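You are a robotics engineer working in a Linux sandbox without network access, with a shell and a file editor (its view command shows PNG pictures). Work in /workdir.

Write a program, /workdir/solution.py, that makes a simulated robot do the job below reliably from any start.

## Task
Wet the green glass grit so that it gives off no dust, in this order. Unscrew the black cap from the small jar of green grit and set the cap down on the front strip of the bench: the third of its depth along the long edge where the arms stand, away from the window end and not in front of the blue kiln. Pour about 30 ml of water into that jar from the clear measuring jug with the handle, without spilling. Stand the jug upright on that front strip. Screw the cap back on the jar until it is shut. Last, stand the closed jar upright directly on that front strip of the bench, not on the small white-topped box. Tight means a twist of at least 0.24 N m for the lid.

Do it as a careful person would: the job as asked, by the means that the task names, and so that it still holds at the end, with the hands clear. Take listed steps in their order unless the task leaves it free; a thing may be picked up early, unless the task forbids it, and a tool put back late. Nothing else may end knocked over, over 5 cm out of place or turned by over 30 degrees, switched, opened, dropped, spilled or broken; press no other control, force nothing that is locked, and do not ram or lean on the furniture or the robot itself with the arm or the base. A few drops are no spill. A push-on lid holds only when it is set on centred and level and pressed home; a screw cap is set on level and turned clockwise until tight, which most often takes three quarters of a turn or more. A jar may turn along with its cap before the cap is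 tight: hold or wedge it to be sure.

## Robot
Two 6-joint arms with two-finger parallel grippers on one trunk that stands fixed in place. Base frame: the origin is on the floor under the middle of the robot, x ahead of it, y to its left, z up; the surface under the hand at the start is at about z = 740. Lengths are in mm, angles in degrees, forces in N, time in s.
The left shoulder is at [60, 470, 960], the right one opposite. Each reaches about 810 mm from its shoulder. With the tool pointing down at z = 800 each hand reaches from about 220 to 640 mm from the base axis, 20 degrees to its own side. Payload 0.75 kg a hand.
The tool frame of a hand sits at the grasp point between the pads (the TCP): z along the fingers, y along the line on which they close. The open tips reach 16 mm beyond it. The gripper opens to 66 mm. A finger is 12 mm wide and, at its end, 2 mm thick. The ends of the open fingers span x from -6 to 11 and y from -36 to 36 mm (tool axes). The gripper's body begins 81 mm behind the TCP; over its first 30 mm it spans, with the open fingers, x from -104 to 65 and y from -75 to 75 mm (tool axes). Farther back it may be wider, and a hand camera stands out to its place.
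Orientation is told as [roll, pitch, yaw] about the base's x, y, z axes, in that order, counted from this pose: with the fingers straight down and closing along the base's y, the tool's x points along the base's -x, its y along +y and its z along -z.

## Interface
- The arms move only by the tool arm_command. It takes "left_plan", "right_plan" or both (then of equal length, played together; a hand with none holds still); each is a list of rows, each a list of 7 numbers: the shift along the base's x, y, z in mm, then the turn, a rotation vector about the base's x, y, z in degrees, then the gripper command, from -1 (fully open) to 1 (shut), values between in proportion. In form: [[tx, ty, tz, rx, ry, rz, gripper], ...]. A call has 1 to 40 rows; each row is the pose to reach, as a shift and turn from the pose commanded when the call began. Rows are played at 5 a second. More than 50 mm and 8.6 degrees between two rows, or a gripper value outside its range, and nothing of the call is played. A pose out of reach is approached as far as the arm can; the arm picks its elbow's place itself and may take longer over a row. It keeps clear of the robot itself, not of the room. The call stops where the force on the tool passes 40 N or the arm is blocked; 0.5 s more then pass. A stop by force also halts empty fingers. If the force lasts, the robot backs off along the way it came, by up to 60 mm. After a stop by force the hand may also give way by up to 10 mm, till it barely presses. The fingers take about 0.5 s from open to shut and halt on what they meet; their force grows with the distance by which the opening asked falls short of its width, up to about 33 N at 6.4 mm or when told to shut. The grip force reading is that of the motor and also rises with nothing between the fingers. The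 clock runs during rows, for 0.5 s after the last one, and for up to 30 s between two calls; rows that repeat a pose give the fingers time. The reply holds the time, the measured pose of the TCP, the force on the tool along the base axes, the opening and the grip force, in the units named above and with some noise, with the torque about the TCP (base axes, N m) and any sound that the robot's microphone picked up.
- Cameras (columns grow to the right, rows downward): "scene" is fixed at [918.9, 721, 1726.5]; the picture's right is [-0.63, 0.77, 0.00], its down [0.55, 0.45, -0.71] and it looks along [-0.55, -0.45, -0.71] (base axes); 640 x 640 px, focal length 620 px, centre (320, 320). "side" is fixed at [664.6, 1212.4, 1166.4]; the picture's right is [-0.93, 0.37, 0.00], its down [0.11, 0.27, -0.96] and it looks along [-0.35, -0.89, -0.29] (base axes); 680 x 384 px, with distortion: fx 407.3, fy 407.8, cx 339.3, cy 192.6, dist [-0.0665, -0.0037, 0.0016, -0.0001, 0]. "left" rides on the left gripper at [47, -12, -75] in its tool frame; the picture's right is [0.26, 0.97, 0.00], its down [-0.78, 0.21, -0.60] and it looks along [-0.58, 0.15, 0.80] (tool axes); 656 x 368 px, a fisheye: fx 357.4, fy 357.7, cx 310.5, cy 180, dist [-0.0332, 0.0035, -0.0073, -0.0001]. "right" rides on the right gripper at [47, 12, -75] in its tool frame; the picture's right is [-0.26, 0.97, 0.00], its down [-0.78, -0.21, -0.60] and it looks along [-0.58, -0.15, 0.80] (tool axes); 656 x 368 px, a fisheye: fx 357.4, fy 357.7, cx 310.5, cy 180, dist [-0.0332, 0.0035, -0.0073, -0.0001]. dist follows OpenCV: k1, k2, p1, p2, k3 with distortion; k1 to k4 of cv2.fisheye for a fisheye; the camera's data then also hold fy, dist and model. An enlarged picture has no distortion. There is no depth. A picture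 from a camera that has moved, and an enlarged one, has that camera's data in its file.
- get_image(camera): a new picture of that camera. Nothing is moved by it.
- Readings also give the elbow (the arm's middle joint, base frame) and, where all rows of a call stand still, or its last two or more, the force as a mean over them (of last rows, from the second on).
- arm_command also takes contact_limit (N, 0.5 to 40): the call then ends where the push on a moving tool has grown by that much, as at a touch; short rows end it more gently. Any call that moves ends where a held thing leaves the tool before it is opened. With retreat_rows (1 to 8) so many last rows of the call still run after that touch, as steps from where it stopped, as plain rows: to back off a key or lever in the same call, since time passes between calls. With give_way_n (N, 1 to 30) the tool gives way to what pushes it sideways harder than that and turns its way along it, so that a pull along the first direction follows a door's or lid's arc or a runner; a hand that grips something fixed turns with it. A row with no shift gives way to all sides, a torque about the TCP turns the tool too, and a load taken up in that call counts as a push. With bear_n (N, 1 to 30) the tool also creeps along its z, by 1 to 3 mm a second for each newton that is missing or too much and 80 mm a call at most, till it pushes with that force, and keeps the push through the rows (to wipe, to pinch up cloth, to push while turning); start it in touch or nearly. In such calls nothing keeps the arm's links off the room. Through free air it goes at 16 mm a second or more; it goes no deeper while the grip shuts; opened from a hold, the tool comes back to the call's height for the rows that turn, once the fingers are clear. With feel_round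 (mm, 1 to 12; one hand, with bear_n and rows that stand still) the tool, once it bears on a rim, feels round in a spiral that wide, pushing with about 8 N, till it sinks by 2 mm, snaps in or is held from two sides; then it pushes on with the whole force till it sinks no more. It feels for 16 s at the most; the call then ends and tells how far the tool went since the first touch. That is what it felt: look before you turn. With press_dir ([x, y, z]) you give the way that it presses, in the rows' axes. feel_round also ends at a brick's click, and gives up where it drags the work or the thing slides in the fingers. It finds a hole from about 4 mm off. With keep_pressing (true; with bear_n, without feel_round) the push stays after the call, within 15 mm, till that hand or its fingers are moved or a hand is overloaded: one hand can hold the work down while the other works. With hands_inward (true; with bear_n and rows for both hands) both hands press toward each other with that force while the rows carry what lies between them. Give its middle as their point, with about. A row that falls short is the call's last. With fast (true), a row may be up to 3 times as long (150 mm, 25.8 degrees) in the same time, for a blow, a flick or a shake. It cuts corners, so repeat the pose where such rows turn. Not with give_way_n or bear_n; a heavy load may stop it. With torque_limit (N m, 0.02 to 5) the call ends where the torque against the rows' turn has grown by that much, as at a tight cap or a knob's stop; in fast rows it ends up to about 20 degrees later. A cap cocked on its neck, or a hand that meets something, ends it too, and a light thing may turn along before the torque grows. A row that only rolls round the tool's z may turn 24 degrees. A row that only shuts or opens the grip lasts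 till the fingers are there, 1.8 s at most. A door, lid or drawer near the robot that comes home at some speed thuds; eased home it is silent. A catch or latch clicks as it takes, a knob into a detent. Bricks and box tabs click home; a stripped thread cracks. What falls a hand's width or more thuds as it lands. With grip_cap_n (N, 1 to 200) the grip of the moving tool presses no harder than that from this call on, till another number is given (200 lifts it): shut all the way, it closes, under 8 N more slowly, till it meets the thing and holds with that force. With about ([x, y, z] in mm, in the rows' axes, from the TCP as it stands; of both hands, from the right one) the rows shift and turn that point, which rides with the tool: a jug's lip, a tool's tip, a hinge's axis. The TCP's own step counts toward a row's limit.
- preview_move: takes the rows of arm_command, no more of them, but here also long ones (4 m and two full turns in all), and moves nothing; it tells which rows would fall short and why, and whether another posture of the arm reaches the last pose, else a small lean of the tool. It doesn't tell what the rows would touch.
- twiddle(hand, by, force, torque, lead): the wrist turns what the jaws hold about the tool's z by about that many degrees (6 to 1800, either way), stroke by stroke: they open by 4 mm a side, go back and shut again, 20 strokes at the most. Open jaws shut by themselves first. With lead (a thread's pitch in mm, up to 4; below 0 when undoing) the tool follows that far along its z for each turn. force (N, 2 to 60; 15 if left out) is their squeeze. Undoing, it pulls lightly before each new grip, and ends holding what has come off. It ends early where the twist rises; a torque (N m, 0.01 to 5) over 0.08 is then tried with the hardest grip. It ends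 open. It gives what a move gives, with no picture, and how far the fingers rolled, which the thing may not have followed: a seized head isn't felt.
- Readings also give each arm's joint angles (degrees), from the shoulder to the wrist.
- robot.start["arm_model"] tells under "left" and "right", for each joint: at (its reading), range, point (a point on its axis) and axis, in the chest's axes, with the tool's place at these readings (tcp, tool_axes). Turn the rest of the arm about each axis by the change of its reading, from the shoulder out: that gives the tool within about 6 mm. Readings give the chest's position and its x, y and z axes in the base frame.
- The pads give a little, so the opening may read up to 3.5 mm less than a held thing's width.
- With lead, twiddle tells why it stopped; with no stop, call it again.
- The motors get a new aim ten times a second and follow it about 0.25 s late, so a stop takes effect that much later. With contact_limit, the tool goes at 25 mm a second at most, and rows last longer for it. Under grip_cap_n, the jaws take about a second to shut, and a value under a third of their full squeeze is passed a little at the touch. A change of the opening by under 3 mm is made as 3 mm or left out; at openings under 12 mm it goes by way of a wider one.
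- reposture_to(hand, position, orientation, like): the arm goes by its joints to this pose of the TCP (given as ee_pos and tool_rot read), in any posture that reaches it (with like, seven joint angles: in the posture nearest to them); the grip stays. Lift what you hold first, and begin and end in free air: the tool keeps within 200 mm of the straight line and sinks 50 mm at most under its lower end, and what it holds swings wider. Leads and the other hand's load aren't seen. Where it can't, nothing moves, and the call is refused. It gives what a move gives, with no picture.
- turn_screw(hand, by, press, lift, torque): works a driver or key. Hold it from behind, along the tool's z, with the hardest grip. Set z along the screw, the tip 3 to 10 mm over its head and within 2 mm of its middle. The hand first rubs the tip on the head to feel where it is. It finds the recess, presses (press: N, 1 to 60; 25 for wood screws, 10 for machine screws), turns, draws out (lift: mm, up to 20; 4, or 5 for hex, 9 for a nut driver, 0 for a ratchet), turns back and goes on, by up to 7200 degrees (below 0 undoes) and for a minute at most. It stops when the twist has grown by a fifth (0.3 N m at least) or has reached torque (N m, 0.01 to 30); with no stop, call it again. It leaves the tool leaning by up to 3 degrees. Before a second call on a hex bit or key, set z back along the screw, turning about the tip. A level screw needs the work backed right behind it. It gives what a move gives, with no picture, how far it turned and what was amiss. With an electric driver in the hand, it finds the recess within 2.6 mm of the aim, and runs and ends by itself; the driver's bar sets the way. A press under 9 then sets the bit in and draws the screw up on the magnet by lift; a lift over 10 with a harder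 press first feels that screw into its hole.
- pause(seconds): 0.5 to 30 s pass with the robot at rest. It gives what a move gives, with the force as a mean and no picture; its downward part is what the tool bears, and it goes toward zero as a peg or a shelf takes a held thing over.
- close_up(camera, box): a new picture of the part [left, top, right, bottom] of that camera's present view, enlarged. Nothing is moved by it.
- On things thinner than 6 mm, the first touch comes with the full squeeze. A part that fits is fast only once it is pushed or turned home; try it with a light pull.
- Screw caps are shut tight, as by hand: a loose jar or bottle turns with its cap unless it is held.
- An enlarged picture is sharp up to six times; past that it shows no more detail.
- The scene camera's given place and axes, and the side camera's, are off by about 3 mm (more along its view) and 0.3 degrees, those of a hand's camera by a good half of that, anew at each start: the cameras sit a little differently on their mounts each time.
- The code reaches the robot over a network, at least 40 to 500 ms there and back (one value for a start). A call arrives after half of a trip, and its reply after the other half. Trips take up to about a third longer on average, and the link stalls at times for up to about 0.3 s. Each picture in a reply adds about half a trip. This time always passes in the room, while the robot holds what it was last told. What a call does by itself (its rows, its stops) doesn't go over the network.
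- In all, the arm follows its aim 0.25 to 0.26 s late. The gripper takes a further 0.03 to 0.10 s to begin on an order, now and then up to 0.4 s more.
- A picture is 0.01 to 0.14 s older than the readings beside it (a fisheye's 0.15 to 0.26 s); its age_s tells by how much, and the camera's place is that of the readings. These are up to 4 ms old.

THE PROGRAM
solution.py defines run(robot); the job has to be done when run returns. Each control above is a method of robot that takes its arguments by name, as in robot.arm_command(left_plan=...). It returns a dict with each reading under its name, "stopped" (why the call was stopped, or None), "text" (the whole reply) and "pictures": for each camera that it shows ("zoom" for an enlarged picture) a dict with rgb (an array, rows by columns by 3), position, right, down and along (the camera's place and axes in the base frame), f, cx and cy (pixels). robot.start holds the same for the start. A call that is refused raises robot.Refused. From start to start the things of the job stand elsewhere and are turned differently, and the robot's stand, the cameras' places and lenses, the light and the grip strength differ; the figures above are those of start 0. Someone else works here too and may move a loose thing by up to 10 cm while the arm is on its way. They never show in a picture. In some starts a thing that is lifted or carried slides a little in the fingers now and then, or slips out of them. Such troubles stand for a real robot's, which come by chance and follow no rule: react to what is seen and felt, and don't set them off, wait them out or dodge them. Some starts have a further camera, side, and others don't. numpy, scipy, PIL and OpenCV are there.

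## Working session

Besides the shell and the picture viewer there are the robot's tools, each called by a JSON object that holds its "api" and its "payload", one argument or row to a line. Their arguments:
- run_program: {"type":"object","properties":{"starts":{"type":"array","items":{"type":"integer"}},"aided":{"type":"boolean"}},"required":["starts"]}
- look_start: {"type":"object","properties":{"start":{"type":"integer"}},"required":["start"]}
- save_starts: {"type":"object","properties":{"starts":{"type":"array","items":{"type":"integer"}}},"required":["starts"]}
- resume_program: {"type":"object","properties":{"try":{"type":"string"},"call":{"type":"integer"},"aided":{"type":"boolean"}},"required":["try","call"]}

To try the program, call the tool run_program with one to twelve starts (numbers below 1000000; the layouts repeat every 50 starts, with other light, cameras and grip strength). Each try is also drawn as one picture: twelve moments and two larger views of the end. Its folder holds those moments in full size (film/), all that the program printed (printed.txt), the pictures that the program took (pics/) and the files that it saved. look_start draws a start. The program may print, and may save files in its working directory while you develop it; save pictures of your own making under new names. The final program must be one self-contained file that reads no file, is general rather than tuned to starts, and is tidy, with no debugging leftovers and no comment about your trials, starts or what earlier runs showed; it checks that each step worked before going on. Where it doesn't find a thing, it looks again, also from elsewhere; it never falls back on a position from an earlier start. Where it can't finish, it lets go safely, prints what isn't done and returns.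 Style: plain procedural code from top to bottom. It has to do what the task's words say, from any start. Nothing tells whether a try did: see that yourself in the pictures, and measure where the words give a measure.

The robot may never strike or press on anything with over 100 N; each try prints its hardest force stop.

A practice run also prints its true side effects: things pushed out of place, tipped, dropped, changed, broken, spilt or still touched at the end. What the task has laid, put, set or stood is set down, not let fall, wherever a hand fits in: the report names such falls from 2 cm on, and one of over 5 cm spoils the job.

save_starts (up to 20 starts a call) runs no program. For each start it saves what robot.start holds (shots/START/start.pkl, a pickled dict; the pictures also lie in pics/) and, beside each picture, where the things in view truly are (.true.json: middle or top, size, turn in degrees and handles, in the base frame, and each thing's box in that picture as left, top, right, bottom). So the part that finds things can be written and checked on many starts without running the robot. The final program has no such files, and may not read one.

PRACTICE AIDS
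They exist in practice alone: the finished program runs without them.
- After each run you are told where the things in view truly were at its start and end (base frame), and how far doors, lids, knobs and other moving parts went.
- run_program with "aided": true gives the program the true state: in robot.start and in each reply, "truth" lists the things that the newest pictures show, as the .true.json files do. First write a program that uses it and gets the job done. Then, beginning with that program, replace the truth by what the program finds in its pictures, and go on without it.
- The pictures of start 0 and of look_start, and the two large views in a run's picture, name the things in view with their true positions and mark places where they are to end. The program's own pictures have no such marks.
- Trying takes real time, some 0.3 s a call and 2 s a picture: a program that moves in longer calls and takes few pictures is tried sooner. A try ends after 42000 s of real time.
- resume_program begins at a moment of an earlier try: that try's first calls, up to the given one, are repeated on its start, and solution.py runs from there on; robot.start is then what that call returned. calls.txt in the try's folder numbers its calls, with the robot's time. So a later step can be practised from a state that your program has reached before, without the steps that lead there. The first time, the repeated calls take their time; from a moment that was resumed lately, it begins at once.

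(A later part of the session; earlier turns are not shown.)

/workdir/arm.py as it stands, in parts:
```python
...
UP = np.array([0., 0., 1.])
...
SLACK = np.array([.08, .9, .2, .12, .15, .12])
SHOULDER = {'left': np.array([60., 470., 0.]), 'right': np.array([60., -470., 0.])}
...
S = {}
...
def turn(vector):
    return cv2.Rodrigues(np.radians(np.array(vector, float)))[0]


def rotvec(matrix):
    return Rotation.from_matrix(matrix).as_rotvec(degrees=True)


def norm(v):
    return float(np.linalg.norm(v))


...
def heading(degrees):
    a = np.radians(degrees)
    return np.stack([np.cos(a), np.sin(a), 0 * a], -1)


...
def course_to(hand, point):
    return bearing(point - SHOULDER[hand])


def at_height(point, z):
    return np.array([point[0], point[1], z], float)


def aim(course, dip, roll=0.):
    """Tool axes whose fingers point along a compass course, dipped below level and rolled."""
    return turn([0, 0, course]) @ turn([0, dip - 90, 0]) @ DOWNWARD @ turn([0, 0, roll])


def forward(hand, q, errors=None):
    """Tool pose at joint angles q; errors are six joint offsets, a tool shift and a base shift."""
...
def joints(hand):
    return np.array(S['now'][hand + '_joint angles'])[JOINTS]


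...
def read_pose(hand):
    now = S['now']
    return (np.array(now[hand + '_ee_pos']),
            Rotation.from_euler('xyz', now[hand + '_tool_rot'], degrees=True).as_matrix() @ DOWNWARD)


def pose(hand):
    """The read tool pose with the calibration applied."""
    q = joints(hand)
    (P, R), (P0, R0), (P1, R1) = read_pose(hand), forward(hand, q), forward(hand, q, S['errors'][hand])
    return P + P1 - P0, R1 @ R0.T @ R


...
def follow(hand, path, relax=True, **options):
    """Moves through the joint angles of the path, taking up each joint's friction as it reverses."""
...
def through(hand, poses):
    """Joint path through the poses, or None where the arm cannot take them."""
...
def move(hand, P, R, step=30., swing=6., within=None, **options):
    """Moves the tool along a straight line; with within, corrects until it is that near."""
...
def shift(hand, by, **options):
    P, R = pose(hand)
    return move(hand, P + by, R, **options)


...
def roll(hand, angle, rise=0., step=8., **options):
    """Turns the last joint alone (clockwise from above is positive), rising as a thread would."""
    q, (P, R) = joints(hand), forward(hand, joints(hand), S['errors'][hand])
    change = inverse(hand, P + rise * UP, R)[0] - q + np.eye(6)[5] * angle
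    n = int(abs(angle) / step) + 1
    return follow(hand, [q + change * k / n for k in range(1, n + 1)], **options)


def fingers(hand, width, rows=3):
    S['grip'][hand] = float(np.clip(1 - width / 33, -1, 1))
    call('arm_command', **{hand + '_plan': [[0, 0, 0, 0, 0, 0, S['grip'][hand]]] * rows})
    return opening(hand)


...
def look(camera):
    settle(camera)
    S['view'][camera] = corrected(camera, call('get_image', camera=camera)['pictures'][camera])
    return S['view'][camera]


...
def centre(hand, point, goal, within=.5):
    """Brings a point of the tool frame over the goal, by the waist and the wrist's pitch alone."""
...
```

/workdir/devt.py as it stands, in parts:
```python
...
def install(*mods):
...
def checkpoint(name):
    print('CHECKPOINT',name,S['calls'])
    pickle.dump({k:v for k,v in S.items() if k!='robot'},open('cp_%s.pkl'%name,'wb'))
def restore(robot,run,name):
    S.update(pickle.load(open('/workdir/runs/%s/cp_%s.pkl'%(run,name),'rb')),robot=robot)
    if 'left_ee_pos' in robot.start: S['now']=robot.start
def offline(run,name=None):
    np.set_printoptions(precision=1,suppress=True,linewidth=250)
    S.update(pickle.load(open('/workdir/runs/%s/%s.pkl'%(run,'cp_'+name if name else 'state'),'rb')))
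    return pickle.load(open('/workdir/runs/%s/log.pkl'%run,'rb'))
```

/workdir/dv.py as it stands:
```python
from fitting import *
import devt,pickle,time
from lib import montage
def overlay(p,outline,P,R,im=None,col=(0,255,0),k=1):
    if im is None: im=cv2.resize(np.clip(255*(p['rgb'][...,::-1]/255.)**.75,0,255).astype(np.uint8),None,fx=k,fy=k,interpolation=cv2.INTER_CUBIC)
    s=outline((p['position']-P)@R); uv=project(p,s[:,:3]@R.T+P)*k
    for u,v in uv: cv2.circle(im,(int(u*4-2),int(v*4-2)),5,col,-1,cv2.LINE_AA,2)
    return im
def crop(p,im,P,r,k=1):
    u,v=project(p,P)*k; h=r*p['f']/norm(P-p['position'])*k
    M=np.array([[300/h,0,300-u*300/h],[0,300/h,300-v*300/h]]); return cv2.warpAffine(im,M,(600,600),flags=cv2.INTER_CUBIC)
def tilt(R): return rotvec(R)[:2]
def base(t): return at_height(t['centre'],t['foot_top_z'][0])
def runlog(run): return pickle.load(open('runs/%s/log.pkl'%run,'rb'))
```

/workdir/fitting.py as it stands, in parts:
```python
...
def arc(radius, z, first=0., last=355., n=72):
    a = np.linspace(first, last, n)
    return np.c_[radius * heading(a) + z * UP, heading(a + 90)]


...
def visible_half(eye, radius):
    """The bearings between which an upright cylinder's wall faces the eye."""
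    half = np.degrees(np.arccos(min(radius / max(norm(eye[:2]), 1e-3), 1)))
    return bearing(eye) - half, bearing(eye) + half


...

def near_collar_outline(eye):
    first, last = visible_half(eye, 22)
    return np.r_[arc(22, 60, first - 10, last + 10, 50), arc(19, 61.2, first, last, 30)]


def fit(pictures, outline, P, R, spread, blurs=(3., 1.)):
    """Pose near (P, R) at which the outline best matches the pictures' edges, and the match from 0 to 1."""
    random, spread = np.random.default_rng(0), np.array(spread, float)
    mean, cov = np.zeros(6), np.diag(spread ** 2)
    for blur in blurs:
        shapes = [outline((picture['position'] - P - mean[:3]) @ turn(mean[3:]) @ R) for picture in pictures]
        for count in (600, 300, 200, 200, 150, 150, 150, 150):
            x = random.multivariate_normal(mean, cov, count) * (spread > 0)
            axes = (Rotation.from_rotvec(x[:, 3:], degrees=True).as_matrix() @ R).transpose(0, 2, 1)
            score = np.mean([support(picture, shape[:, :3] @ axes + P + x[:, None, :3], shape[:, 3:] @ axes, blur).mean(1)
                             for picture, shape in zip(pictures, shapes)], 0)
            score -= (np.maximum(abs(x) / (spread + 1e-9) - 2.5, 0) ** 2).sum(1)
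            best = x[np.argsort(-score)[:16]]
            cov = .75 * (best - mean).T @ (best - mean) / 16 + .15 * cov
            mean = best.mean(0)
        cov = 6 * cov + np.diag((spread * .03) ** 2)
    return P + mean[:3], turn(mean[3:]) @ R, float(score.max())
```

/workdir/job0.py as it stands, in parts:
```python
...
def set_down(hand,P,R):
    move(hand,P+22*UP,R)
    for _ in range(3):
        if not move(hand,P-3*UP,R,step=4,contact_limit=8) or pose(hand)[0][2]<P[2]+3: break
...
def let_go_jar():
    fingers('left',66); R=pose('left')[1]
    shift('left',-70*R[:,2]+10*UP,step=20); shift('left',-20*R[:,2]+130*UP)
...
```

View /workdir/view/a.png

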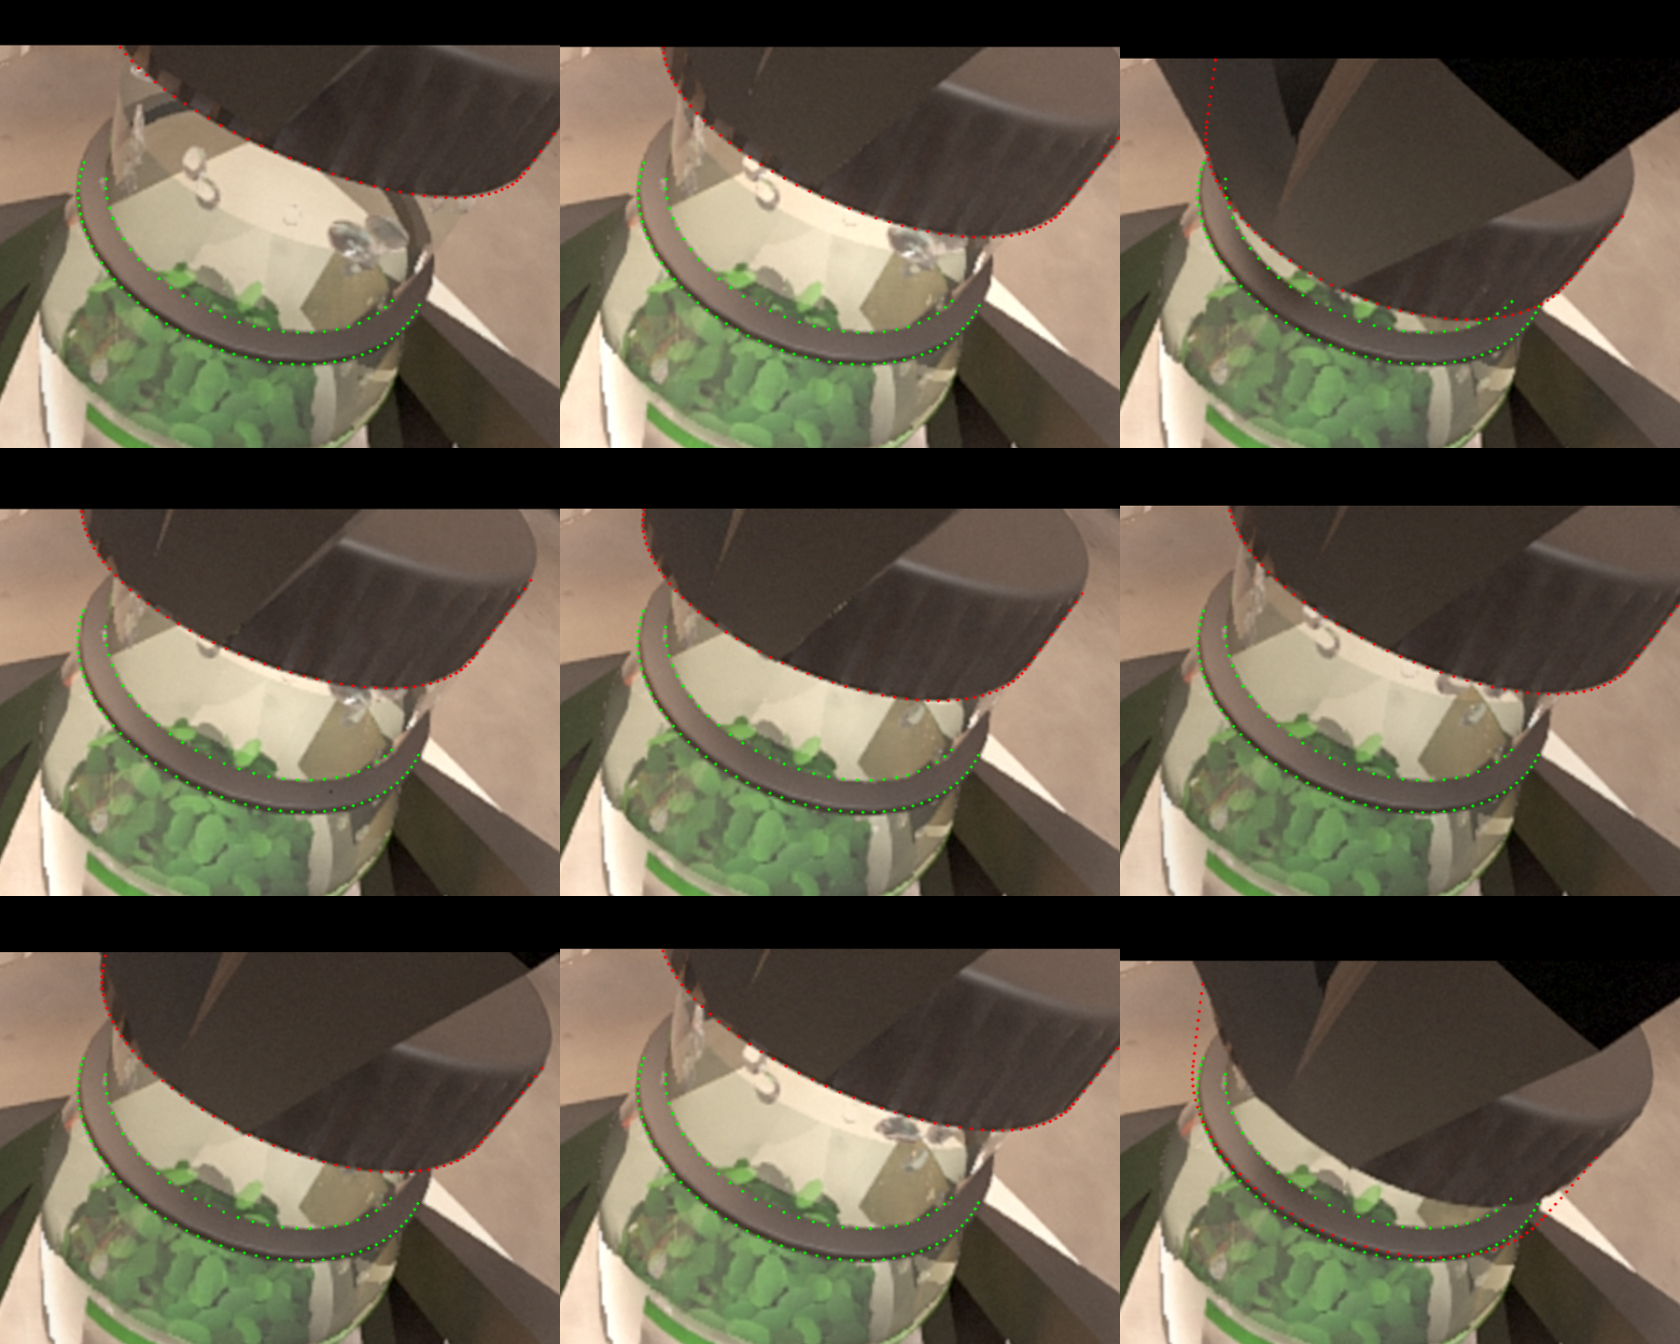

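```bash
cd /workdir
python3 - <<'EOF'
s=open('fitting.py').read()
s=s.replace("""def fit(pictures""","""def near_collar_outline(eye):
    first, last = visible_half(eye, 22)
    return np.r_[arc(22, 60, first - 10, last + 10, 50), arc(19, 61.2, first, last, 30)]


def fit(pictures""")
open('fitting.py','w').write(s)
EOF
cat > solution.py <<'EOF'
import sys; sys.path.insert(0,'/workdir')
import arm, see, job0, devt
from fitting import *
def turn_about(hand,axis,angle,rise,step,**options):
    P,R=forward(hand,joints(hand),S['errors'][hand]); axis=axis+P-pose(hand)[0]
    n=int(abs(angle)/step)+1
    poses=[(axis+turn(-angle*s*UP)@(P-axis)+rise*s*UP,turn(-angle*s*UP)@R) for s in np.arange(1,n+1)/n]
    return follow(hand,through(hand,poses),**options)
def body():
    call=arm.call; look=arm.look; zoom=arm.zoom
    follow('left',[joints('left')])
    jar=S['jar']; R=aim(course_to('right',jar),90,-140)
    lp=look('left'); S['JL'],_,s=fit([lp],collar_outline,jar,np.eye(3),[2,2,1,0,0,0])
    p=look('right'); P,Rt=pose('right')
    C,Rc,s=fit([p],cap_outline,P-18*UP,np.eye(3),[2,2,2,2,2,0]); cap=Rt.T@(C-P); print('cap',cap,rotvec(Rc),s)
    J=S['JL']
    def tell(spread=1):
        P,Rt=pose('right'); lp=look('left')
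        S['JL'],_,s0=fit([lp],near_collar_outline,S['JL'],np.eye(3),[1.5,1.5,1,0,0,0]); JL=S['JL']
        Cl,_,s=fit([lp],skirt_outline,JL+P+Rt@cap-J,np.eye(3),[spread]*3+[0,0,0])
        print('   CAP by reading',P+Rt@cap-J,'by left',Cl-JL,round(s0,2),round(s,2),S['truth']['lid']['centre'],S['truth']['lid']['tilt'],S['truth']['green frit jar']['centre'])
        return P+Rt@cap-(Cl-JL),Cl-JL
    move('right',J+84*UP-R@cap,R,step=10); J,d=tell(2)
    for k in range(4):
        move('right',J+77.5*UP-R@cap,R,step=4)
        J,d=tell()
        out=heading(course_to('right',J))
        centre('right',cap,J+.4*out,.45)
        P,Rt=pose('right'); drop=(P+Rt@cap-J)[2]-67; print('   centred',P+Rt@cap-J)
        q=joints('right'); dq=np.eye(6)[1]*np.degrees(drop/norm((J-SHOULDER['right'])[:2]))
        follow('right',[q+dq*s for s in np.linspace(.15,1,7)])
        _,d=tell()
        if d[2]<71: break
        shift('right',25*UP,step=8)
    devt.checkpoint('seated')
    for stroke in range(3):
        stop=None
        while joints('right')[5]<150 and not stop:
            P,Rt=pose('right'); a=min(80,168-joints('right')[5])
            stop=turn_about('right',P+Rt@cap,a,-a/90,5,torque_limit=.35,relax=False); tell()
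        if stop: break
        follow('right',[joints('right')]); fingers('right',58); roll('right',-200); look('left'); fingers('right',0,5)
        p=look('right'); P,Rt=pose('right')
        C,Rc,s=fit([p],cap_outline,P-18*UP,np.eye(3),[2,2,2,0,0,0]); cap=Rt.T@(C-P); print('cap',cap,rotvec(Rc),s)
    devt.checkpoint('shut')
    for k in range(3):
        roll('right',8,step=1,torque_limit=.3); 
    look('left')
def run(robot):
    devt.restore(robot,'016_start0','over'); devt.install(see,job0); devt.dev(body)
EOF
```

```text
(no output)
```

{"api": "resume_program", "payload": {
  "try": "016_start0",
  "call": 203,
  "aided": true
}}

```text
start 0: the program ran to its end; ended at 256 s after 18 calls; force stops 0; side effects: frit jar green is still touched; frit jar green/cap is still touched; picture: runs/023_start0/film.png
truly, at the start (base frame, mm): green frit jar middle [380.0, -100.0, 842.0], turned -90.0 degrees; lid middle [380.0, -100.0, 876.0], turned -90.0 degrees; bench front strip top [400.0, 200.0, 740.0], turned -90.0 degrees; measuring jug middle [354.0, 216.0, 812.0], turned -63.0 degrees; dark lens box middle [380.0, -100.0, 773.0], turned -90.0 degrees; ultraviolet lamp slider middle [555.0, 21.0, 769.0], slid to -0.0 (shut 0.0, open 8.0); ultraviolet hand lamp middle [555.0, 23.0, 754.0], turned -90.0 degrees
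truly, at the end (base frame, mm): green frit jar middle [382.0, -102.0, 844.0], turned -92.0 degrees; lid middle [382.0, -104.0, 877.0], turned -29.0 degrees; bench front strip top [400.0, 200.0, 740.0], turned -90.0 degrees; measuring jug middle [434.0, 177.0, 812.0], turned 57.0 degrees; dark lens box middle [380.0, -101.0, 773.0], turned -90.0 degrees; ultraviolet lamp slider middle [555.0, 21.0, 769.0], slid to -0.0 (shut 0.0, open 8.0); ultraviolet hand lamp middle [555.0, 23.0, 754.0], turned -90.0 degrees; lid middle [635.0, -95.0, 810.0], turned -90.0 degrees; coral frit jar middle [635.0, -95.0, 776.0], turned -90.0 degrees; quench jar middle [625.0, -180.0, 790.0], turned -90.0 degrees; lid middle [650.0, -30.0, 810.0], turned -90.0 degrees; cobalt frit jar middle [650.0, -30.0, 776.0], turned -90.0 degrees; scrap glass tin middle [600.0, -285.0, 770.0], turned -90.0 degrees; frit dish middle [685.0, 55.0, 753.0], turned -90.0 degrees; lighter button middle [555.0, 287.0, 761.0], slid to -0.0 (shut 0.0, open 6.0); tweezer arm middle [612.0, 253.0, 748.0], turned to -0.0 degrees (shut 0.0, open 5.0)
truly, parts that move: ultraviolet lamp slider slides from 0 (shut) to 8 (open) mm: -0 at the start, -0 to -0 on the way, -0 at the end; lighter button slides from 0 (shut) to 6 (open) mm: -0 at the start, -0 to -0 on the way, -0 at the end; tweezer arm turns from 0 (shut) to 5 (open) degrees: -0 at the start, -0 to -0 on the way, -0 at the end
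Traceback (most recent call last):
  File "solution.py", line 8, in turn_about
    return follow(hand,through(hand,poses),**options)
  File "/workdir/arm.py", line 118, in follow
    for before, after in zip([q] + list(path), path):
                                   ~~~~^^^^^^
TypeError: 'NoneType' object is not iterable
```

```bash
cd /workdir; grep -v 'centre<' runs/023_start0/out.txt | cut -c1-230
```

```text
204 229.0 l body<dev               [381.6 -99.4 844.3] q [ 64.1  46.4  87.3  33.2 -23.2 153.7] F [3.1, -3.7, -2.2] [0.14, 0.13, -0.17] o 49.7
         true  jar [384, -101, 843, -90, 0]  lid [386, -99, 899, -125, 0]  jug [434, 177, 812, 57, 0]  box [380, -100, 773, -90, 0]
cap [ 2.5 -0.8 19.1] [-1.9 -0.6  0. ] 0.6213048972774109
207 232.5 r move<body              [ 381.8 -102.7  907.6] q [  49.5   30.    76.2   -2.    74.8 -144.3] F [2.1, 0.3, -2.8] [0.35, -0.2, -0.02] o 42.3
         true  lid [385, -102, 896, -150, 1]
   CAP by reading [ 1.9 -0.1 82.5] by left [ 0.7 -0.7 84.7] 0.71 0.55 [385.0, -102.0, 896.0] 1 [384.0, -101.0, 843.0]
209 234.3 r move<body              [ 380.6 -102.5  901.6] q [  49.3   30.    77.4   -1.3   73.2 -144.7] F [-6.5, -5.3, -3.9] [0.16, -0.29, -0.02] o 42.3
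         true  lid [384, -101, 890, -150, 0]
   CAP by reading [-0.6 -0.3 78.7] by left [-0.2 -0.6 78.8] 0.71 0.71 [384.0, -101.0, 890.0] 0 [383.0, -101.0, 843.0]
   centred [ 0.6  0.5 79. ]
214 240.8 r body<dev               [ 379.3 -102.5  891.3] q [  49.3   31.2   77.3   -1.1   73.1 -145.1] F [-9.4, -12.2, -6.2] [0.59, -0.29, 0.05] o 42.3
         true  jar [382, -102, 843, -90, 0]  lid [382, -101, 879, -149, 1]
   CAP by reading [-1.8 -0.7 68.5] by left [-0.3  0.1 68.1] 0.71 0.66 [382.0, -102.0, 880.0] 1 [382.0, -102.0, 843.0]
CHECKPOINT seated 215
216 246.5 r turn_about<body        [380.8 -98.  890.5] q [ 49.2  33.   74.4  -0.5  74.6 -65.6] F [-12.4, -13.8, -0.8] [0.58, -0.62, 0.08] o 42.3
         true  lid [383, -101, 879, 131, 1]
   CAP by reading [-1.3  0.5 67.7] by left [ 0.5 -0.4 66.3] 0.67 0.65 [383.0, -101.0, 879.0] 1 [383.0, -101.0, 843.0]
218 250.9 r turn_about<body        [384.2 -99.7 890. ] q [47.7 32.3 75.8  1.1 72.8 12.2] F [1.4, 2.3, -4.4] [0.12, -0.4, 0.11] o 42.3
         true  jar [382, -102, 843, -91, 2]  lid [383, -103, 878, 51, 2]
   CAP by reading [-1.4 -0.5 67.2] by left [-0.1 -0.5 66. ] 0.72 0.67 [383.0, -103.0, 878.0] 2 [382.0, -102.0, 843.0]
220 255.4 r turn_about<body        [ 384.1 -105.7  889.1] q [47.6 28.7 82.1  0.5 66.8 92.4] F [14.0, 12.8, 1.7] [-0.67, 0.87, 0.1] o 42.3
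         true  jar [382, -102, 844, -92, 4]  lid [382, -104, 877, -29, 4]
   CAP by reading [-1.  -2.4 66.3] by left [-0.4 -0.4 64.6] 0.6 0.68 [382.0, -104.0, 877.0] 4 [382.0, -102.0, 844.0]
Traceback (most recent call last):
  File "/workdir/devt.py", line 50, in dev
    try: body()
         ~~~~^^
  File "solution.py", line 40, in body
    stop=turn_about('right',P+Rt@cap,a,-a/90,5,torque_limit=.35,relax=False); tell()
  File "solution.py", line 8, in turn_about
    return follow(hand,through(hand,poses),**options)
  File "/workdir/arm.py", line 118, in follow
    for before, after in zip([q] + list(path), path):
                                   ~~~~^^^^^^
TypeError: 'NoneType' object is not iterable
```

```bash
cd /workdir && python3 - <<'EOF'
s=open('solution.py').read()
a=s.index("    for stroke in range(3):"); b=s.index("def run(robot)")
s=s[:a]+'''    follow('right',[joints('right')])
    for stroke in range(3):
        stop=None
        while joints('right')[5]<150 and not stop:
            a=min(100,168-joints('right')[5])
            stop=roll('right',a,0,5,torque_limit=.35); tell()
        if stop: break
        fingers('right',58); roll('right',-200); look('left'); fingers('right',0,5)
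    devt.checkpoint('shut')
    for k in range(2):
        r=call('arm_command',right_plan=[[0,0,0,0,0,0,1]]*3); print(r['right_wrist_torque'])
        roll('right',8,step=1,torque_limit=.15,relax=False)
    follow('right',[joints('right')])
    fingers('right',58); look('left'); fingers('right',0,5); look('right')
    job0.let_go_jar(); look('right')
    shift('right',40*UP,step=10); look('right'); look('scene')
    P,R=pose('right'); goal=S['park']+(P[2]-40-806)*UP
    move('right',at_height(goal,P[2]),aim(course_to('right',goal),90,joints('right')[5]),step=20); look('right')
    job0.set_down('right',goal,pose('right')[1]); look('right')
    fingers('right',66); shift('right',100*UP); look('right')
'''+s[b:]
open('solution.py','w').write(s)
EOF
```

```text
(no output)
```

{"api": "resume_program", "payload": {
  "try": "016_start0",
  "call": 203,
  "aided": true
}}

```text
start 0: the program ran to its end; ended at 341 s after 71 calls; force stops 0; side effects: none; picture: runs/024_start0/film.png
truly, at the start (base frame, mm): green frit jar middle [380.0, -100.0, 842.0], turned -90.0 degrees; lid middle [380.0, -100.0, 876.0], turned -90.0 degrees; bench front strip top [400.0, 200.0, 740.0], turned -90.0 degrees; measuring jug middle [354.0, 216.0, 812.0], turned -63.0 degrees; dark lens box middle [380.0, -100.0, 773.0], turned -90.0 degrees; ultraviolet lamp slider middle [555.0, 21.0, 769.0], slid to -0.0 (shut 0.0, open 8.0); ultraviolet hand lamp middle [555.0, 23.0, 754.0], turned -90.0 degrees
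truly, at the end (base frame, mm): green frit jar middle [383.0, -269.0, 776.0], turned -106.0 degrees; lid middle [383.0, -269.0, 810.0], turned 62.0 degrees; bench front strip top [400.0, 200.0, 740.0], turned -90.0 degrees; measuring jug middle [434.0, 177.0, 812.0], turned 57.0 degrees; dark lens box middle [380.0, -100.0, 773.0], turned -90.0 degrees; scrap glass tin middle [600.0, -285.0, 770.0], turned -90.0 degrees; sea green rod end middle [592.0, -285.0, 747.0], turned -92.0 degrees; coral rod end middle [608.0, -285.0, 747.0], turned -84.0 degrees; quench jar middle [625.0, -180.0, 790.0], turned -90.0 degrees; white rod end middle [624.0, -285.0, 747.0], turned -76.0 degrees; lid middle [635.0, -95.0, 810.0], turned -90.0 degrees; coral frit jar middle [635.0, -95.0, 776.0], turned -90.0 degrees; ultraviolet lamp slider middle [555.0, 21.0, 769.0], slid to -0.0 (shut 0.0, open 8.0); ultraviolet hand lamp middle [555.0, 23.0, 754.0], turned -90.0 degrees; lid middle [650.0, -30.0, 810.0], turned -90.0 degrees; kiln door middle [660.0, -534.0, 918.0], turned to 0.0 degrees (shut 0.0, open 92.0)
truly, parts that move: ultraviolet lamp slider slides from 0 (shut) to 8 (open) mm: -0 at the start, -0 to -0 on the way, -0 at the end; lighter button slides from 0 (shut) to 6 (open) mm: -0 at the start, -0 to -0 on the way, -0 at the end; tweezer arm turns from 0 (shut) to 5 (open) degrees: -0 at the start, -0 to -0 on the way, -0 at the end; kiln door turns from 0 (shut) to 92 (open) degrees: 0 at the start, 0 to 0 on the way, 0 at the end; kiln rod flap turns from 0 (shut) to 120 (open) degrees: -0 at the start, -0 to -0 on the way, -0 at the end
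```

```bash
cd /workdir; grep -v 'centre<' runs/024_start0/out.txt | cut -c1-230 | tail -n +14
```

```text
219 247.1 r move<shift             [ 380.2 -102.8  910. ] q [  49.3   30.7   74.5   -1.1   77.2 -144.8] F [-2.5, -3.5, -3.6] [0.14, -0.25, 0.03] o 42.3
         true  lid [383, -102, 898, -150, 3]
220 249.1 r move<body              [ 381.8 -101.6  900.9] q [  49.3   30.5   76.7   -1.2   73.7 -144.8] F [9.8, 12.8, 1.7] [-0.37, 0.21, -0.01] o 42.3
         true  jar [382, -101, 843, -90, 0]  lid [384, -100, 889, -150, 1]
   CAP by reading [ 0.6  0.3 78.2] by left [ 1.7  0.7 78.2] 0.71 0.7 [384.0, -100.0, 889.0] 1 [382.0, -101.0, 843.0]
         true  lid [383, -101, 887, -150, 2]
   centred [ 0.1  0.2 76.6]
225 255.6 r body<dev               [ 380.4 -102.4  897.3] q [  49.4   30.6   77.2   -1.4   73.3 -144.6] F [-3.2, -4.6, -0.7] [0.33, -0.18, -0.02] o 42.3
         true  lid [383, -101, 885, -150, 1]
   CAP by reading [ 0.2 -0.1 74.6] by left [ 0.9 -0.5 74. ] 0.71 0.72 [383.0, -101.0, 885.0] 1 [382.0, -101.0, 843.0]
227 258.2 r move<shift             [ 379.7 -103.1  915.8] q [  49.4   30.    74.6   -1.3   77.5 -144.4] F [2.2, 3.4, -3.2] [0.04, -0.18, -0.02] o 42.3
         true  lid [382, -102, 904, -150, 2]
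228 260.5 r move<body              [ 381.7 -101.1  904. ] q [  49.3   29.9   77.    -1.2   73.3 -144.8] F [-2.9, -4.4, -2.9] [0.23, -0.37, -0.03] o 42.3
         true  lid [384, -100, 892, -150, 1]
   CAP by reading [ 1.7  1.4 81.4] by left [ 2.   1.2 80.8] 0.7 0.67 [384.0, -100.0, 892.0] 1 [382.0, -101.0, 843.0]
   centred [ 0.3  0.1 80.6]
231 264.4 r body<dev               [ 378.9 -102.9  893.4] q [  49.4   31.1   77.1   -1.2   73.6 -144.6] F [-4.0, -6.3, -2.5] [0.42, -0.2, 0.02] o 42.3
         true  lid [382, -102, 881, -149, 2]
   CAP by reading [-1.2 -1.  70.2] by left [-0.7  0.5 70.3] 0.69 0.67 [382.0, -102.0, 881.0] 2 [382.0, -101.0, 843.0]
CHECKPOINT seated 232
233 266.0 r body<dev               [ 378.8 -102.8  893.5] q [  49.4   31.1   77.1   -1.2   73.7 -144.6] F [-3.4, -5.0, -0.8] [0.36, -0.24, 0.03] o 42.3
234 271.3 r roll<body              [ 374.3 -103.1  898.2] q [ 49.4  31.3  75.8  -0.9  75.4 -45.2] F [-4.1, -2.9, 0.1] [0.24, -0.31, 0.09] o 42.3
         true  jar [376, -105, 844, -91, 1]  lid [376, -107, 886, 111, 2]
   CAP by reading [-7.4 -5.  75. ] by left [-6.1 -5.8 76.1] 0.33 0.16 [376.0, -107.0, 886.0] 2 [376.0, -105.0, 844.0]
236 276.9 r roll<body              [ 378.8 -103.   894.8] q [48.3 31.7 75.9  0.1 75.1 53.9] F [-0.2, -5.5, -0.8] [-0.02, -0.15, 0.12] o 42.3
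         true  lid [376, -104, 883, 11, 1]
   CAP by reading [-6.7 -2.6 71.7] by left [-8.8 -1.  69.1] 0.69 0.2 [376.0, -104.0, 883.0] 1 [376.0, -105.0, 844.0]
238 282.5 r roll<body              [ 382.3 -102.1  890.7] q [ 48.7  31.4  77.2  -0.5  73.2 154.2] F [11.4, 9.5, 2.6] [-0.13, -0.04, 0.08] o 42.3
         true  jar [382, -101, 843, -91, 2]  lid [382, -100, 879, -89, 2]
   CAP by reading [-0.1  1.4 67.5] by left [ 2.2  2.4 66. ] 0.31 0.55 [382.0, -100.0, 879.0] 2 [382.0, -101.0, 843.0]
240 284.2 r fingers<body           [ 379.9 -101.7  889.5] q [ 48.9  31.4  77.5  -0.4  73.1 154.3] F [8.7, 8.2, 0.7] [-0.42, 0.16, 0.08] o 58.4
241 289.3 r roll<body              [ 374.6 -103.2  898.3] q [ 49.   31.6  75.3  -0.3  76.  -14.1] F [-10.4, -13.6, -1.1] [0.35, -0.17, -0.05] o 58.4
         true  lid [380, -101, 879, -90, 1]
242 291.1 r roll<body              [ 375.9 -103.8  897. ] q [ 49.3  31.8  75.3  -1.1  75.9 -44.6] F [4.4, 3.9, 4.8] [-0.24, 0.35, -0.06] o 58.4
244 293.1 r fingers<body           [ 377.  -104.1  897. ] q [ 49.2  31.8  75.3  -1.1  75.7 -44.9] F [-3.2, -4.4, 1.3] [0.14, -0.33, 0.0] o 42.3
         true  jar [379, -102, 843, -92, 3]
245 298.4 r roll<body              [374.5 -97.7 895.6] q [48.9 31.6 75.9  0.6 74.7 53.6] F [7.9, 10.4, 2.8] [0.06, -0.01, 0.11] o 42.3
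         true  lid [379, -101, 878, 171, 3]
   CAP by reading [-11.    2.9  72.5] by left [-8.4  5.5 72.8] 0.62 0.18 [379.0, -101.0, 878.0] 3 [379.0, -102.0, 843.0]
247 304.8 r roll<body              [380.3 -99.4 894.1] q [ 49.   30.9  77.4  -0.4  72.8 150.6] F [0.8, 0.8, 0.8] [-0.11, 0.21, -0.27] o 42.3
   >> ['stopped in row 22 (right hand): the torque grew by the amount asked; the commanded pose is now the measured one']
         true  jar [377, -103, 843, -94, 2]  lid [378, -104, 877, 74, 2]
   CAP by reading [-2.2  4.3 70.9] by left [-2.8  3.1 68.4] 0.57 0.45 [378.0, -104.0, 877.0] 2 [377.0, -103.0, 843.0]
CHECKPOINT shut 248
249 306.4 r body<dev               [380.3 -99.4 894.1] q [ 49.   30.9  77.4  -0.4  72.8 150.6] F [0.7, 0.1, 0.1] [-0.03, 0.25, -0.26] o 42.3
[-0.03, 0.25, -0.26]
250 307.9 r roll<body              [380.1 -99.3 894.1] q [ 49.1  30.9  77.4  -0.7  72.8 151.1] F [0.8, 1.1, 0.7] [-0.02, 0.17, 0.03] o 42.3
   >> ['stopped in row 5 (right hand): the torque grew by the amount asked; the commanded pose is now the measured one']
251 309.1 r body<dev               [380.1 -99.3 894.1] q [ 49.1  30.9  77.4  -0.7  72.8 151.1] F [1.8, 1.0, 1.2] [-0.02, 0.22, -0.02] o 42.3
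[-0.02, 0.22, -0.02]
252 310.4 r roll<body              [380.1 -99.2 894. ] q [ 49.2  30.9  77.5  -0.8  72.7 151.2] F [1.9, 1.1, 0.8] [-0.02, 0.24, 0.01] o 42.3
   >> ['stopped in row 4 (right hand): the torque grew by the amount asked; the commanded pose is now the measured one']
253 311.6 r body<dev               [380.1 -99.2 894. ] q [ 49.2  30.9  77.5  -0.8  72.7 151.2] F [1.2, 1.1, 1.2] [-0.02, 0.22, 0.0] o 42.3
254 313.0 r fingers<body           [379.8 -98.9 894. ] q [ 49.2  30.8  77.5  -0.7  72.7 151.2] F [4.1, 4.5, 2.1] [-0.37, 0.19, 0.01] o 58.4
256 315.2 r fingers<body           [379.9 -98.9 893.9] q [ 49.1  30.8  77.5  -0.6  72.6 151.1] F [5.1, 5.8, 1.7] [-0.47, 0.16, -0.04] o 42.3
258 317.2 l fingers<let_go_jar     [ 374.2 -103.   844.6] q [ 64.7  46.1  87.6  32.4 -22.9 154.1] F [-0.4, -0.2, -0.7] [-0.2, -0.22, 0.14] o 66.1
259 319.5 l move<shift             [333.4 -53.6 880. ] q [ 67.   33.3 105.2  32.7 -27.9 156.1] F [5.7, -10.0, -2.9] [0.24, 0.26, -0.18] o 66.1
260 321.9 l move<shift             [ 321.9  -40.3 1013.5] q [ 67.9  15.  104.1  71.5 -15.6 114.6] F [1.5, -3.9, -2.9] [0.02, -0.15, 0.15] o 66.1
262 324.4 r move<shift             [380.  -99.  925.3] q [ 49.2  29.9  72.8  -0.8  79.4 151.2] F [4.5, 5.3, -3.2] [0.16, 0.01, 0.02] o 42.3
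         true  jar [376, -104, 875, -94, 2]  lid [377, -104, 908, 74, 2]
265 328.5 r move<body              [ 389.7 -263.7  932.8] q [ 32.2   9.4 103.   -1.1  67.6 146.1] F [2.4, 2.0, -2.9] [-0.05, -0.1, 0.03] o 42.3
         true  jar [386, -267, 881, -106, 1]  lid [386, -268, 915, 62, 1]
267 331.6 r move<set_down          [ 388.  -268.9  844. ] q [ 31.5  17.  111.4  -0.7  51.3 145.5] F [0.7, -0.5, 0.2] [-0.13, 0.31, -0.05] o 42.3
         true  jar [384, -272, 793, -107, 1]  lid [384, -272, 826, 62, 1]
268 333.9 r move<set_down          [ 388.2 -265.6  828. ] q [ 31.9  19.4 111.5  -0.8  49.3 145.8] F [0.5, 0.8, -0.1] [0.16, -0.42, 0.07] o 42.3
   >> ["stopped in row 7 (right hand): the force on the tool changed by as much as was asked; the commanded pose now lies on the row's line, as far along as the tool got"]
         true  jar [384, -269, 777, -106, 1]  lid [384, -270, 810, 62, 1]
269 335.2 r move<set_down          [ 388.2 -265.6  827.9] q [ 32.   19.4 111.5  -0.9  49.3 145.5] F [-3.2, -1.6, -0.4] [0.06, -0.49, 0.03] o 42.3
   >> ["stopped in row 3 (right hand): the force on the tool changed by as much as was asked; the commanded pose now lies on the row's line, as far along as the tool got"]
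270 336.6 r move<set_down          [ 388.4 -265.3  828. ] q [ 32.   19.4 111.5  -0.8  49.2 145.5] F [-2.5, -2.9, -1.9] [0.2, -0.47, 0.07] o 42.3
   >> ["stopped in row 3 (right hand): the force on the tool changed by as much as was asked; the commanded pose now lies on the row's line, as far along as the tool got"]
272 338.6 r fingers<body           [ 388.4 -265.3  828. ] q [ 31.9  19.4 111.5  -0.8  49.2 145.4] F [0.1, 1.6, -1.5] [0.01, -0.18, 0.04] o 66.1
273 340.8 r move<shift             [ 389.3 -264.6  924.8] q [ 32.1  10.1 103.8  -1.2  66.5 146.2] F [1.0, -0.4, -3.1] [0.23, -0.12, -0.01] o 66.1
```

```bash
cd /workdir && cat > t7.py <<'EOF'
from dv import *
L=devt.offline('016_start0'); np.set_printoptions(precision=3)
for h in ('left','right'):
    m=S['model'][h]; print(m['axis'],m['point'],m['tcp'],m['tool'],m['at'],m['range'],sep='\n')
np.set_printoptions(precision=2)
for e in L[::7]+runlog('024_start0')[-14::2]:
    S['now']=e['now']; o=[]
    for h in ('left','right'):
        P,R=read_pose(h); p,r=forward(h,joints(h)); o+=[P-p,rotvec(R@r.T),rotvec(r.T@R)]
    print(*o[:2],'|',*o[3:],joints('right')[5])
EOF
python3 t7.py; python3 -c "
import pickle
s=pickle.load(open('/workdir/shots/0/start.pkl','rb')); print(s['arm_model']['right'])
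s=pickle.load(open('/workdir/shots/5/start.pkl','rb')); print(s['arm_model']['right'], s['right_joint angles'], s['right_tool_rot'],s['right_ee_pos'],s['chest position'],s['chest axes'])"
```

```text
[[ 0.     0.    -1.   ]
 [ 0.866  0.5    0.   ]
 [ 0.866  0.5    0.   ]
 [-0.494  0.855 -0.158]
 [ 0.866  0.5   -0.   ]
 [ 0.007 -0.012  1.   ]]
[[  60.2  470.1  912. ]
 [  60.2  470.1  960. ]
 [ 124.   359.6 1238. ]
 [ 222.8  188.6 1269.5]
 [ 272.2  103.1 1285.3]
 [ 271.5  104.3 1180.6]]
[ 270.9  105.5 1085.6]
[[-1.     0.    -0.006]
 [ 0.     1.     0.012]
 [ 0.006  0.012 -1.   ]]
[59.99 13.44 67.48  0.01 99.89 59.92]
[[-175.  175.]
 [-104.   70.]
 [   2.  178.]
 [-175.  175.]
 [-105.  126.]
 [-175.  175.]]
[[ 0.     0.     1.   ]
 [-0.866  0.499  0.   ]
 [-0.866  0.499  0.   ]
 [ 0.493  0.856  0.156]
 [-0.866  0.5   -0.002]
 [-0.003 -0.008 -1.   ]]
[[  60.2 -469.9  911.9]
 [  60.2 -469.9  960. ]
 [ 122.3 -362.  1239.4]
 [ 221.  -190.9 1270.6]
 [ 270.3 -105.3 1286.2]
 [ 270.  -106.2 1181.5]]
[ 269.8 -107.  1086.5]
[[-1.    -0.    -0.002]
 [ 0.     1.    -0.008]
 [ 0.002 -0.008 -1.   ]]
[60.05 12.79 68.23 -0.1  99.48 59.99]
[[-175.  175.]
 [-104.   70.]
 [   2.  178.]
 [-175.  175.]
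 [-105.  126.]
 [-175.  175.]]
[-0.08 -0.33 -0.09] [0.01 0.05 0.04] | [ 0.1  -0.21 -0.18] [-0.01 -0.02 -0.04] [ 0.01 -0.02  0.04] 60.0
[-0.17 -0.24 -0.29] [ 0.04  0.03 -0.09] | [-0.27  0.1   0.04] [ 0.05 -0.04  0.05] [-0.   -0.06 -0.05] 0.0
[-0.19  0.01 -0.21] [-0.02 -0.   -0.05] | [-0.43 -0.07  0.05] [ 0.04 -0.04 -0.05] [ 0.   -0.05  0.05] -0.5
[-0.42 -0.38  0.28] [-0.05  0.01 -0.12] | [ 0.36 -0.01 -0.12] [-0.03  0.03 -0.05] [-0.    0.04  0.05] -0.5
[-0.35 -0.43 -0.6 ] [ 0.   -0.02 -0.  ] | [-0.    0.21 -0.11] [-0.03  0.03 -0.05] [-0.    0.04  0.05] -0.5
[-0.23 -0.28  0.15] [-0.02  0.05  0.01] | [-0.26 -0.07 -0.39] [ 0.01  0.03 -0.02] [0.03 0.   0.02] 154.2
[-0.35 -0.52 -0.16] [ 0.06 -0.03 -0.  ] | [-0.12 -0.29  0.37] [ 0.05 -0.03  0.01] [ 0.04  0.05 -0.01] -170.1
[ 0.13 -0.19  0.44] [ 0.02 -0.07  0.01] | [-0.19 -0.07 -0.33] [-0.01  0.03 -0.1 ] [ 0.04 -0.    0.1 ] -118.8
[ 0.4  -0.1  -0.06] [-0.03 -0.01  0.01] | [-0.43  0.24 -0.37] [-0.02  0.03  0.  ] [-0.03  0.01  0.02] -118.8
[ 0.16 -0.13 -0.69] [ 0.07  0.   -0.04] | [-0.54  0.06 -0.01] [-0.04 -0.    0.07] [-0.05  0.03 -0.04] -118.8
[-0.4  -0.33 -0.11] [-0.04  0.04  0.04] | [-0.54  0.06 -0.21] [-0.04 -0.   -0.03] [0.01 0.03 0.03] -118.8
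[-0.41 -0.48 -0.43] [ 0.08  0.05 -0.05] | [-0.45  0.29  0.04] [0.04 0.02 0.03] [-0.02 -0.04 -0.02] -118.8
[-0.75  0.01 -0.29] [ 0.1  -0.01 -0.11] | [-0.04 -0.25 -0.43] [-0.06  0.08 -0.07] [-0.02 -0.09  0.07] -171.1
[-0.1   0.16 -0.7 ] [ 0.1   0.01 -0.01] | [ 0.08  0.03 -0.06] [ 0.04 -0.07 -0.02] [0.01 0.08 0.02] -170.5
[-0.73 -0.59  0.46] [-0.07 -0.06 -0.05] | [-0.25 -0.49 -0.65] [-0.05  0.04 -0.02] [-0.04 -0.05  0.02] -140.3
[-0.61 -0.34  0.4 ] [-0.04 -0.08 -0.02] | [-0.22  0.27  0.22] [0.05 0.02 0.03] [-0.04  0.04 -0.03] 67.9
[ 0.    0.28 -0.64] [0.05 0.04 0.02] | [-0.37 -0.03 -0.4 ] [-0.06 -0.07 -0.02] [0.07 0.07 0.03] -45.2
[ 0.01 -0.02 -0.22] [ 0.02 -0.01  0.  ] | [ 0.23 -0.18  0.14] [ 0.06 -0.07 -0.01] [-0.05  0.08  0.01] 154.2
[ 0.16 -0.26  0.51] [-0.1  -0.08  0.03] | [-0.19 -0.39  0.04] [-0.06 -0.01 -0.06] [ 0.06 -0.02  0.07] 53.6
[-0.7  -0.64 -0.51] [-0.02  0.06  0.02] | [-0.09 -0.14 -0.24] [-0.05  0.01 -0.07] [ 0.   -0.05  0.07] 151.2
[-0.35  0.    0.05] [-0.01 -0.09 -0.03] | [-0.32 -0.28 -0.38] [-0.09  0.08  0.05] [ 0.06 -0.11 -0.05] 151.1
[-0.25  0.1   0.45] [-0.03 -0.06 -0.02] | [-0.27 -0.28 -0.38] [-0.02  0.08  0.07] [ 0.07 -0.03 -0.08] 151.2
[-0.17  0.19 -0.81] [ 0.1   0.08 -0.04] | [ 0.16 -0.03  0.31] [ 0.05 -0.08  0.02] [-0.06  0.08 -0.02] 145.5
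{'at': [60.05, 12.79, 0.0, 68.23, -0.1, 99.48, 59.99], 'range': [[-175.0, 175.0], [-104.0, 70.0], [0.0, 0.0], [2.0, 178.0], [-175.0, 175.0], [-105.0, 126.0], [-175.0, 175.0]], 'point': [[60.0, -470.0, -48.1], [60.0, -470.0, 0.0], [60.0, -470.0, 0.0], [122.1, -362.1, 279.4], [220.8, -191.0, 310.6], [270.1, -105.4, 326.2], [269.8, -106.3, 221.5]], 'axis': [[0.0, 0.0, 1.0], [-0.8665, 0.4992, 0.0], [0.0, 0.0, 0.0], [-0.8665, 0.4992, 0.0], [0.4931, 0.8559, 0.1561], [-0.8663, 0.4995, -0.0017], [-0.0029, -0.0085, -1.0]], 'slides': [False, False, False, False, False, False, False], 'tcp': [269.6, -107.1, 126.5], 'tool_axes': [[-1.0, 0.0, 0.0021], [0.0, 1.0, -0.0085], [-0.0021, -0.0085, -1.0]]}
{'at': [39.02, 0.97, 0.0, 83.75, -0.03, 95.85, 38.81], 'range': [[-175.0, 175.0], [-104.0, 70.0], [0.0, 0.0], [2.0, 178.0], [-175.0, 175.0], [-105.0, 126.0], [-175.0, 175.0]], 'point': [[60.0, -470.0, -48.1], [60.0, -470.0, 0.0], [60.0, -470.0, 0.0], [110.2, -429.3, 298.9], [264.9, -303.9, 317.4], [342.3, -241.2, 326.6], [341.5, -241.9, 221.8]], 'axis': [[0.0, 0.0, 1.0], [-0.6296, 0.7769, 0.0], [0.0, 0.0, 0.0], [-0.6296, 0.7769, 0.0], [0.7736, 0.6269, 0.092], [-0.6296, 0.7769, -0.0005], [-0.0074, -0.0066, -1.0]], 'slides': [False, False, False, False, False, False, False], 'tcp': [340.9, -242.6, 126.8], 'tool_axes': [[-1.0, -0.0028, 0.0066], [-0.0028, 1.0, -0.0066], [-0.0066, -0.0066, -1.0]]} [39.0, 1.0, 0.0, 83.7, 0.0, 95.8, 38.8] [-0.4, 0.4, 0.2] [341.0, -242.5, 1086.8] [-0.1, -0.0, 960.0] [[1.0, 0.0, 0.0], [0.0, 1.0, 0.0], [0.0, 0.0, 1.0]]
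```

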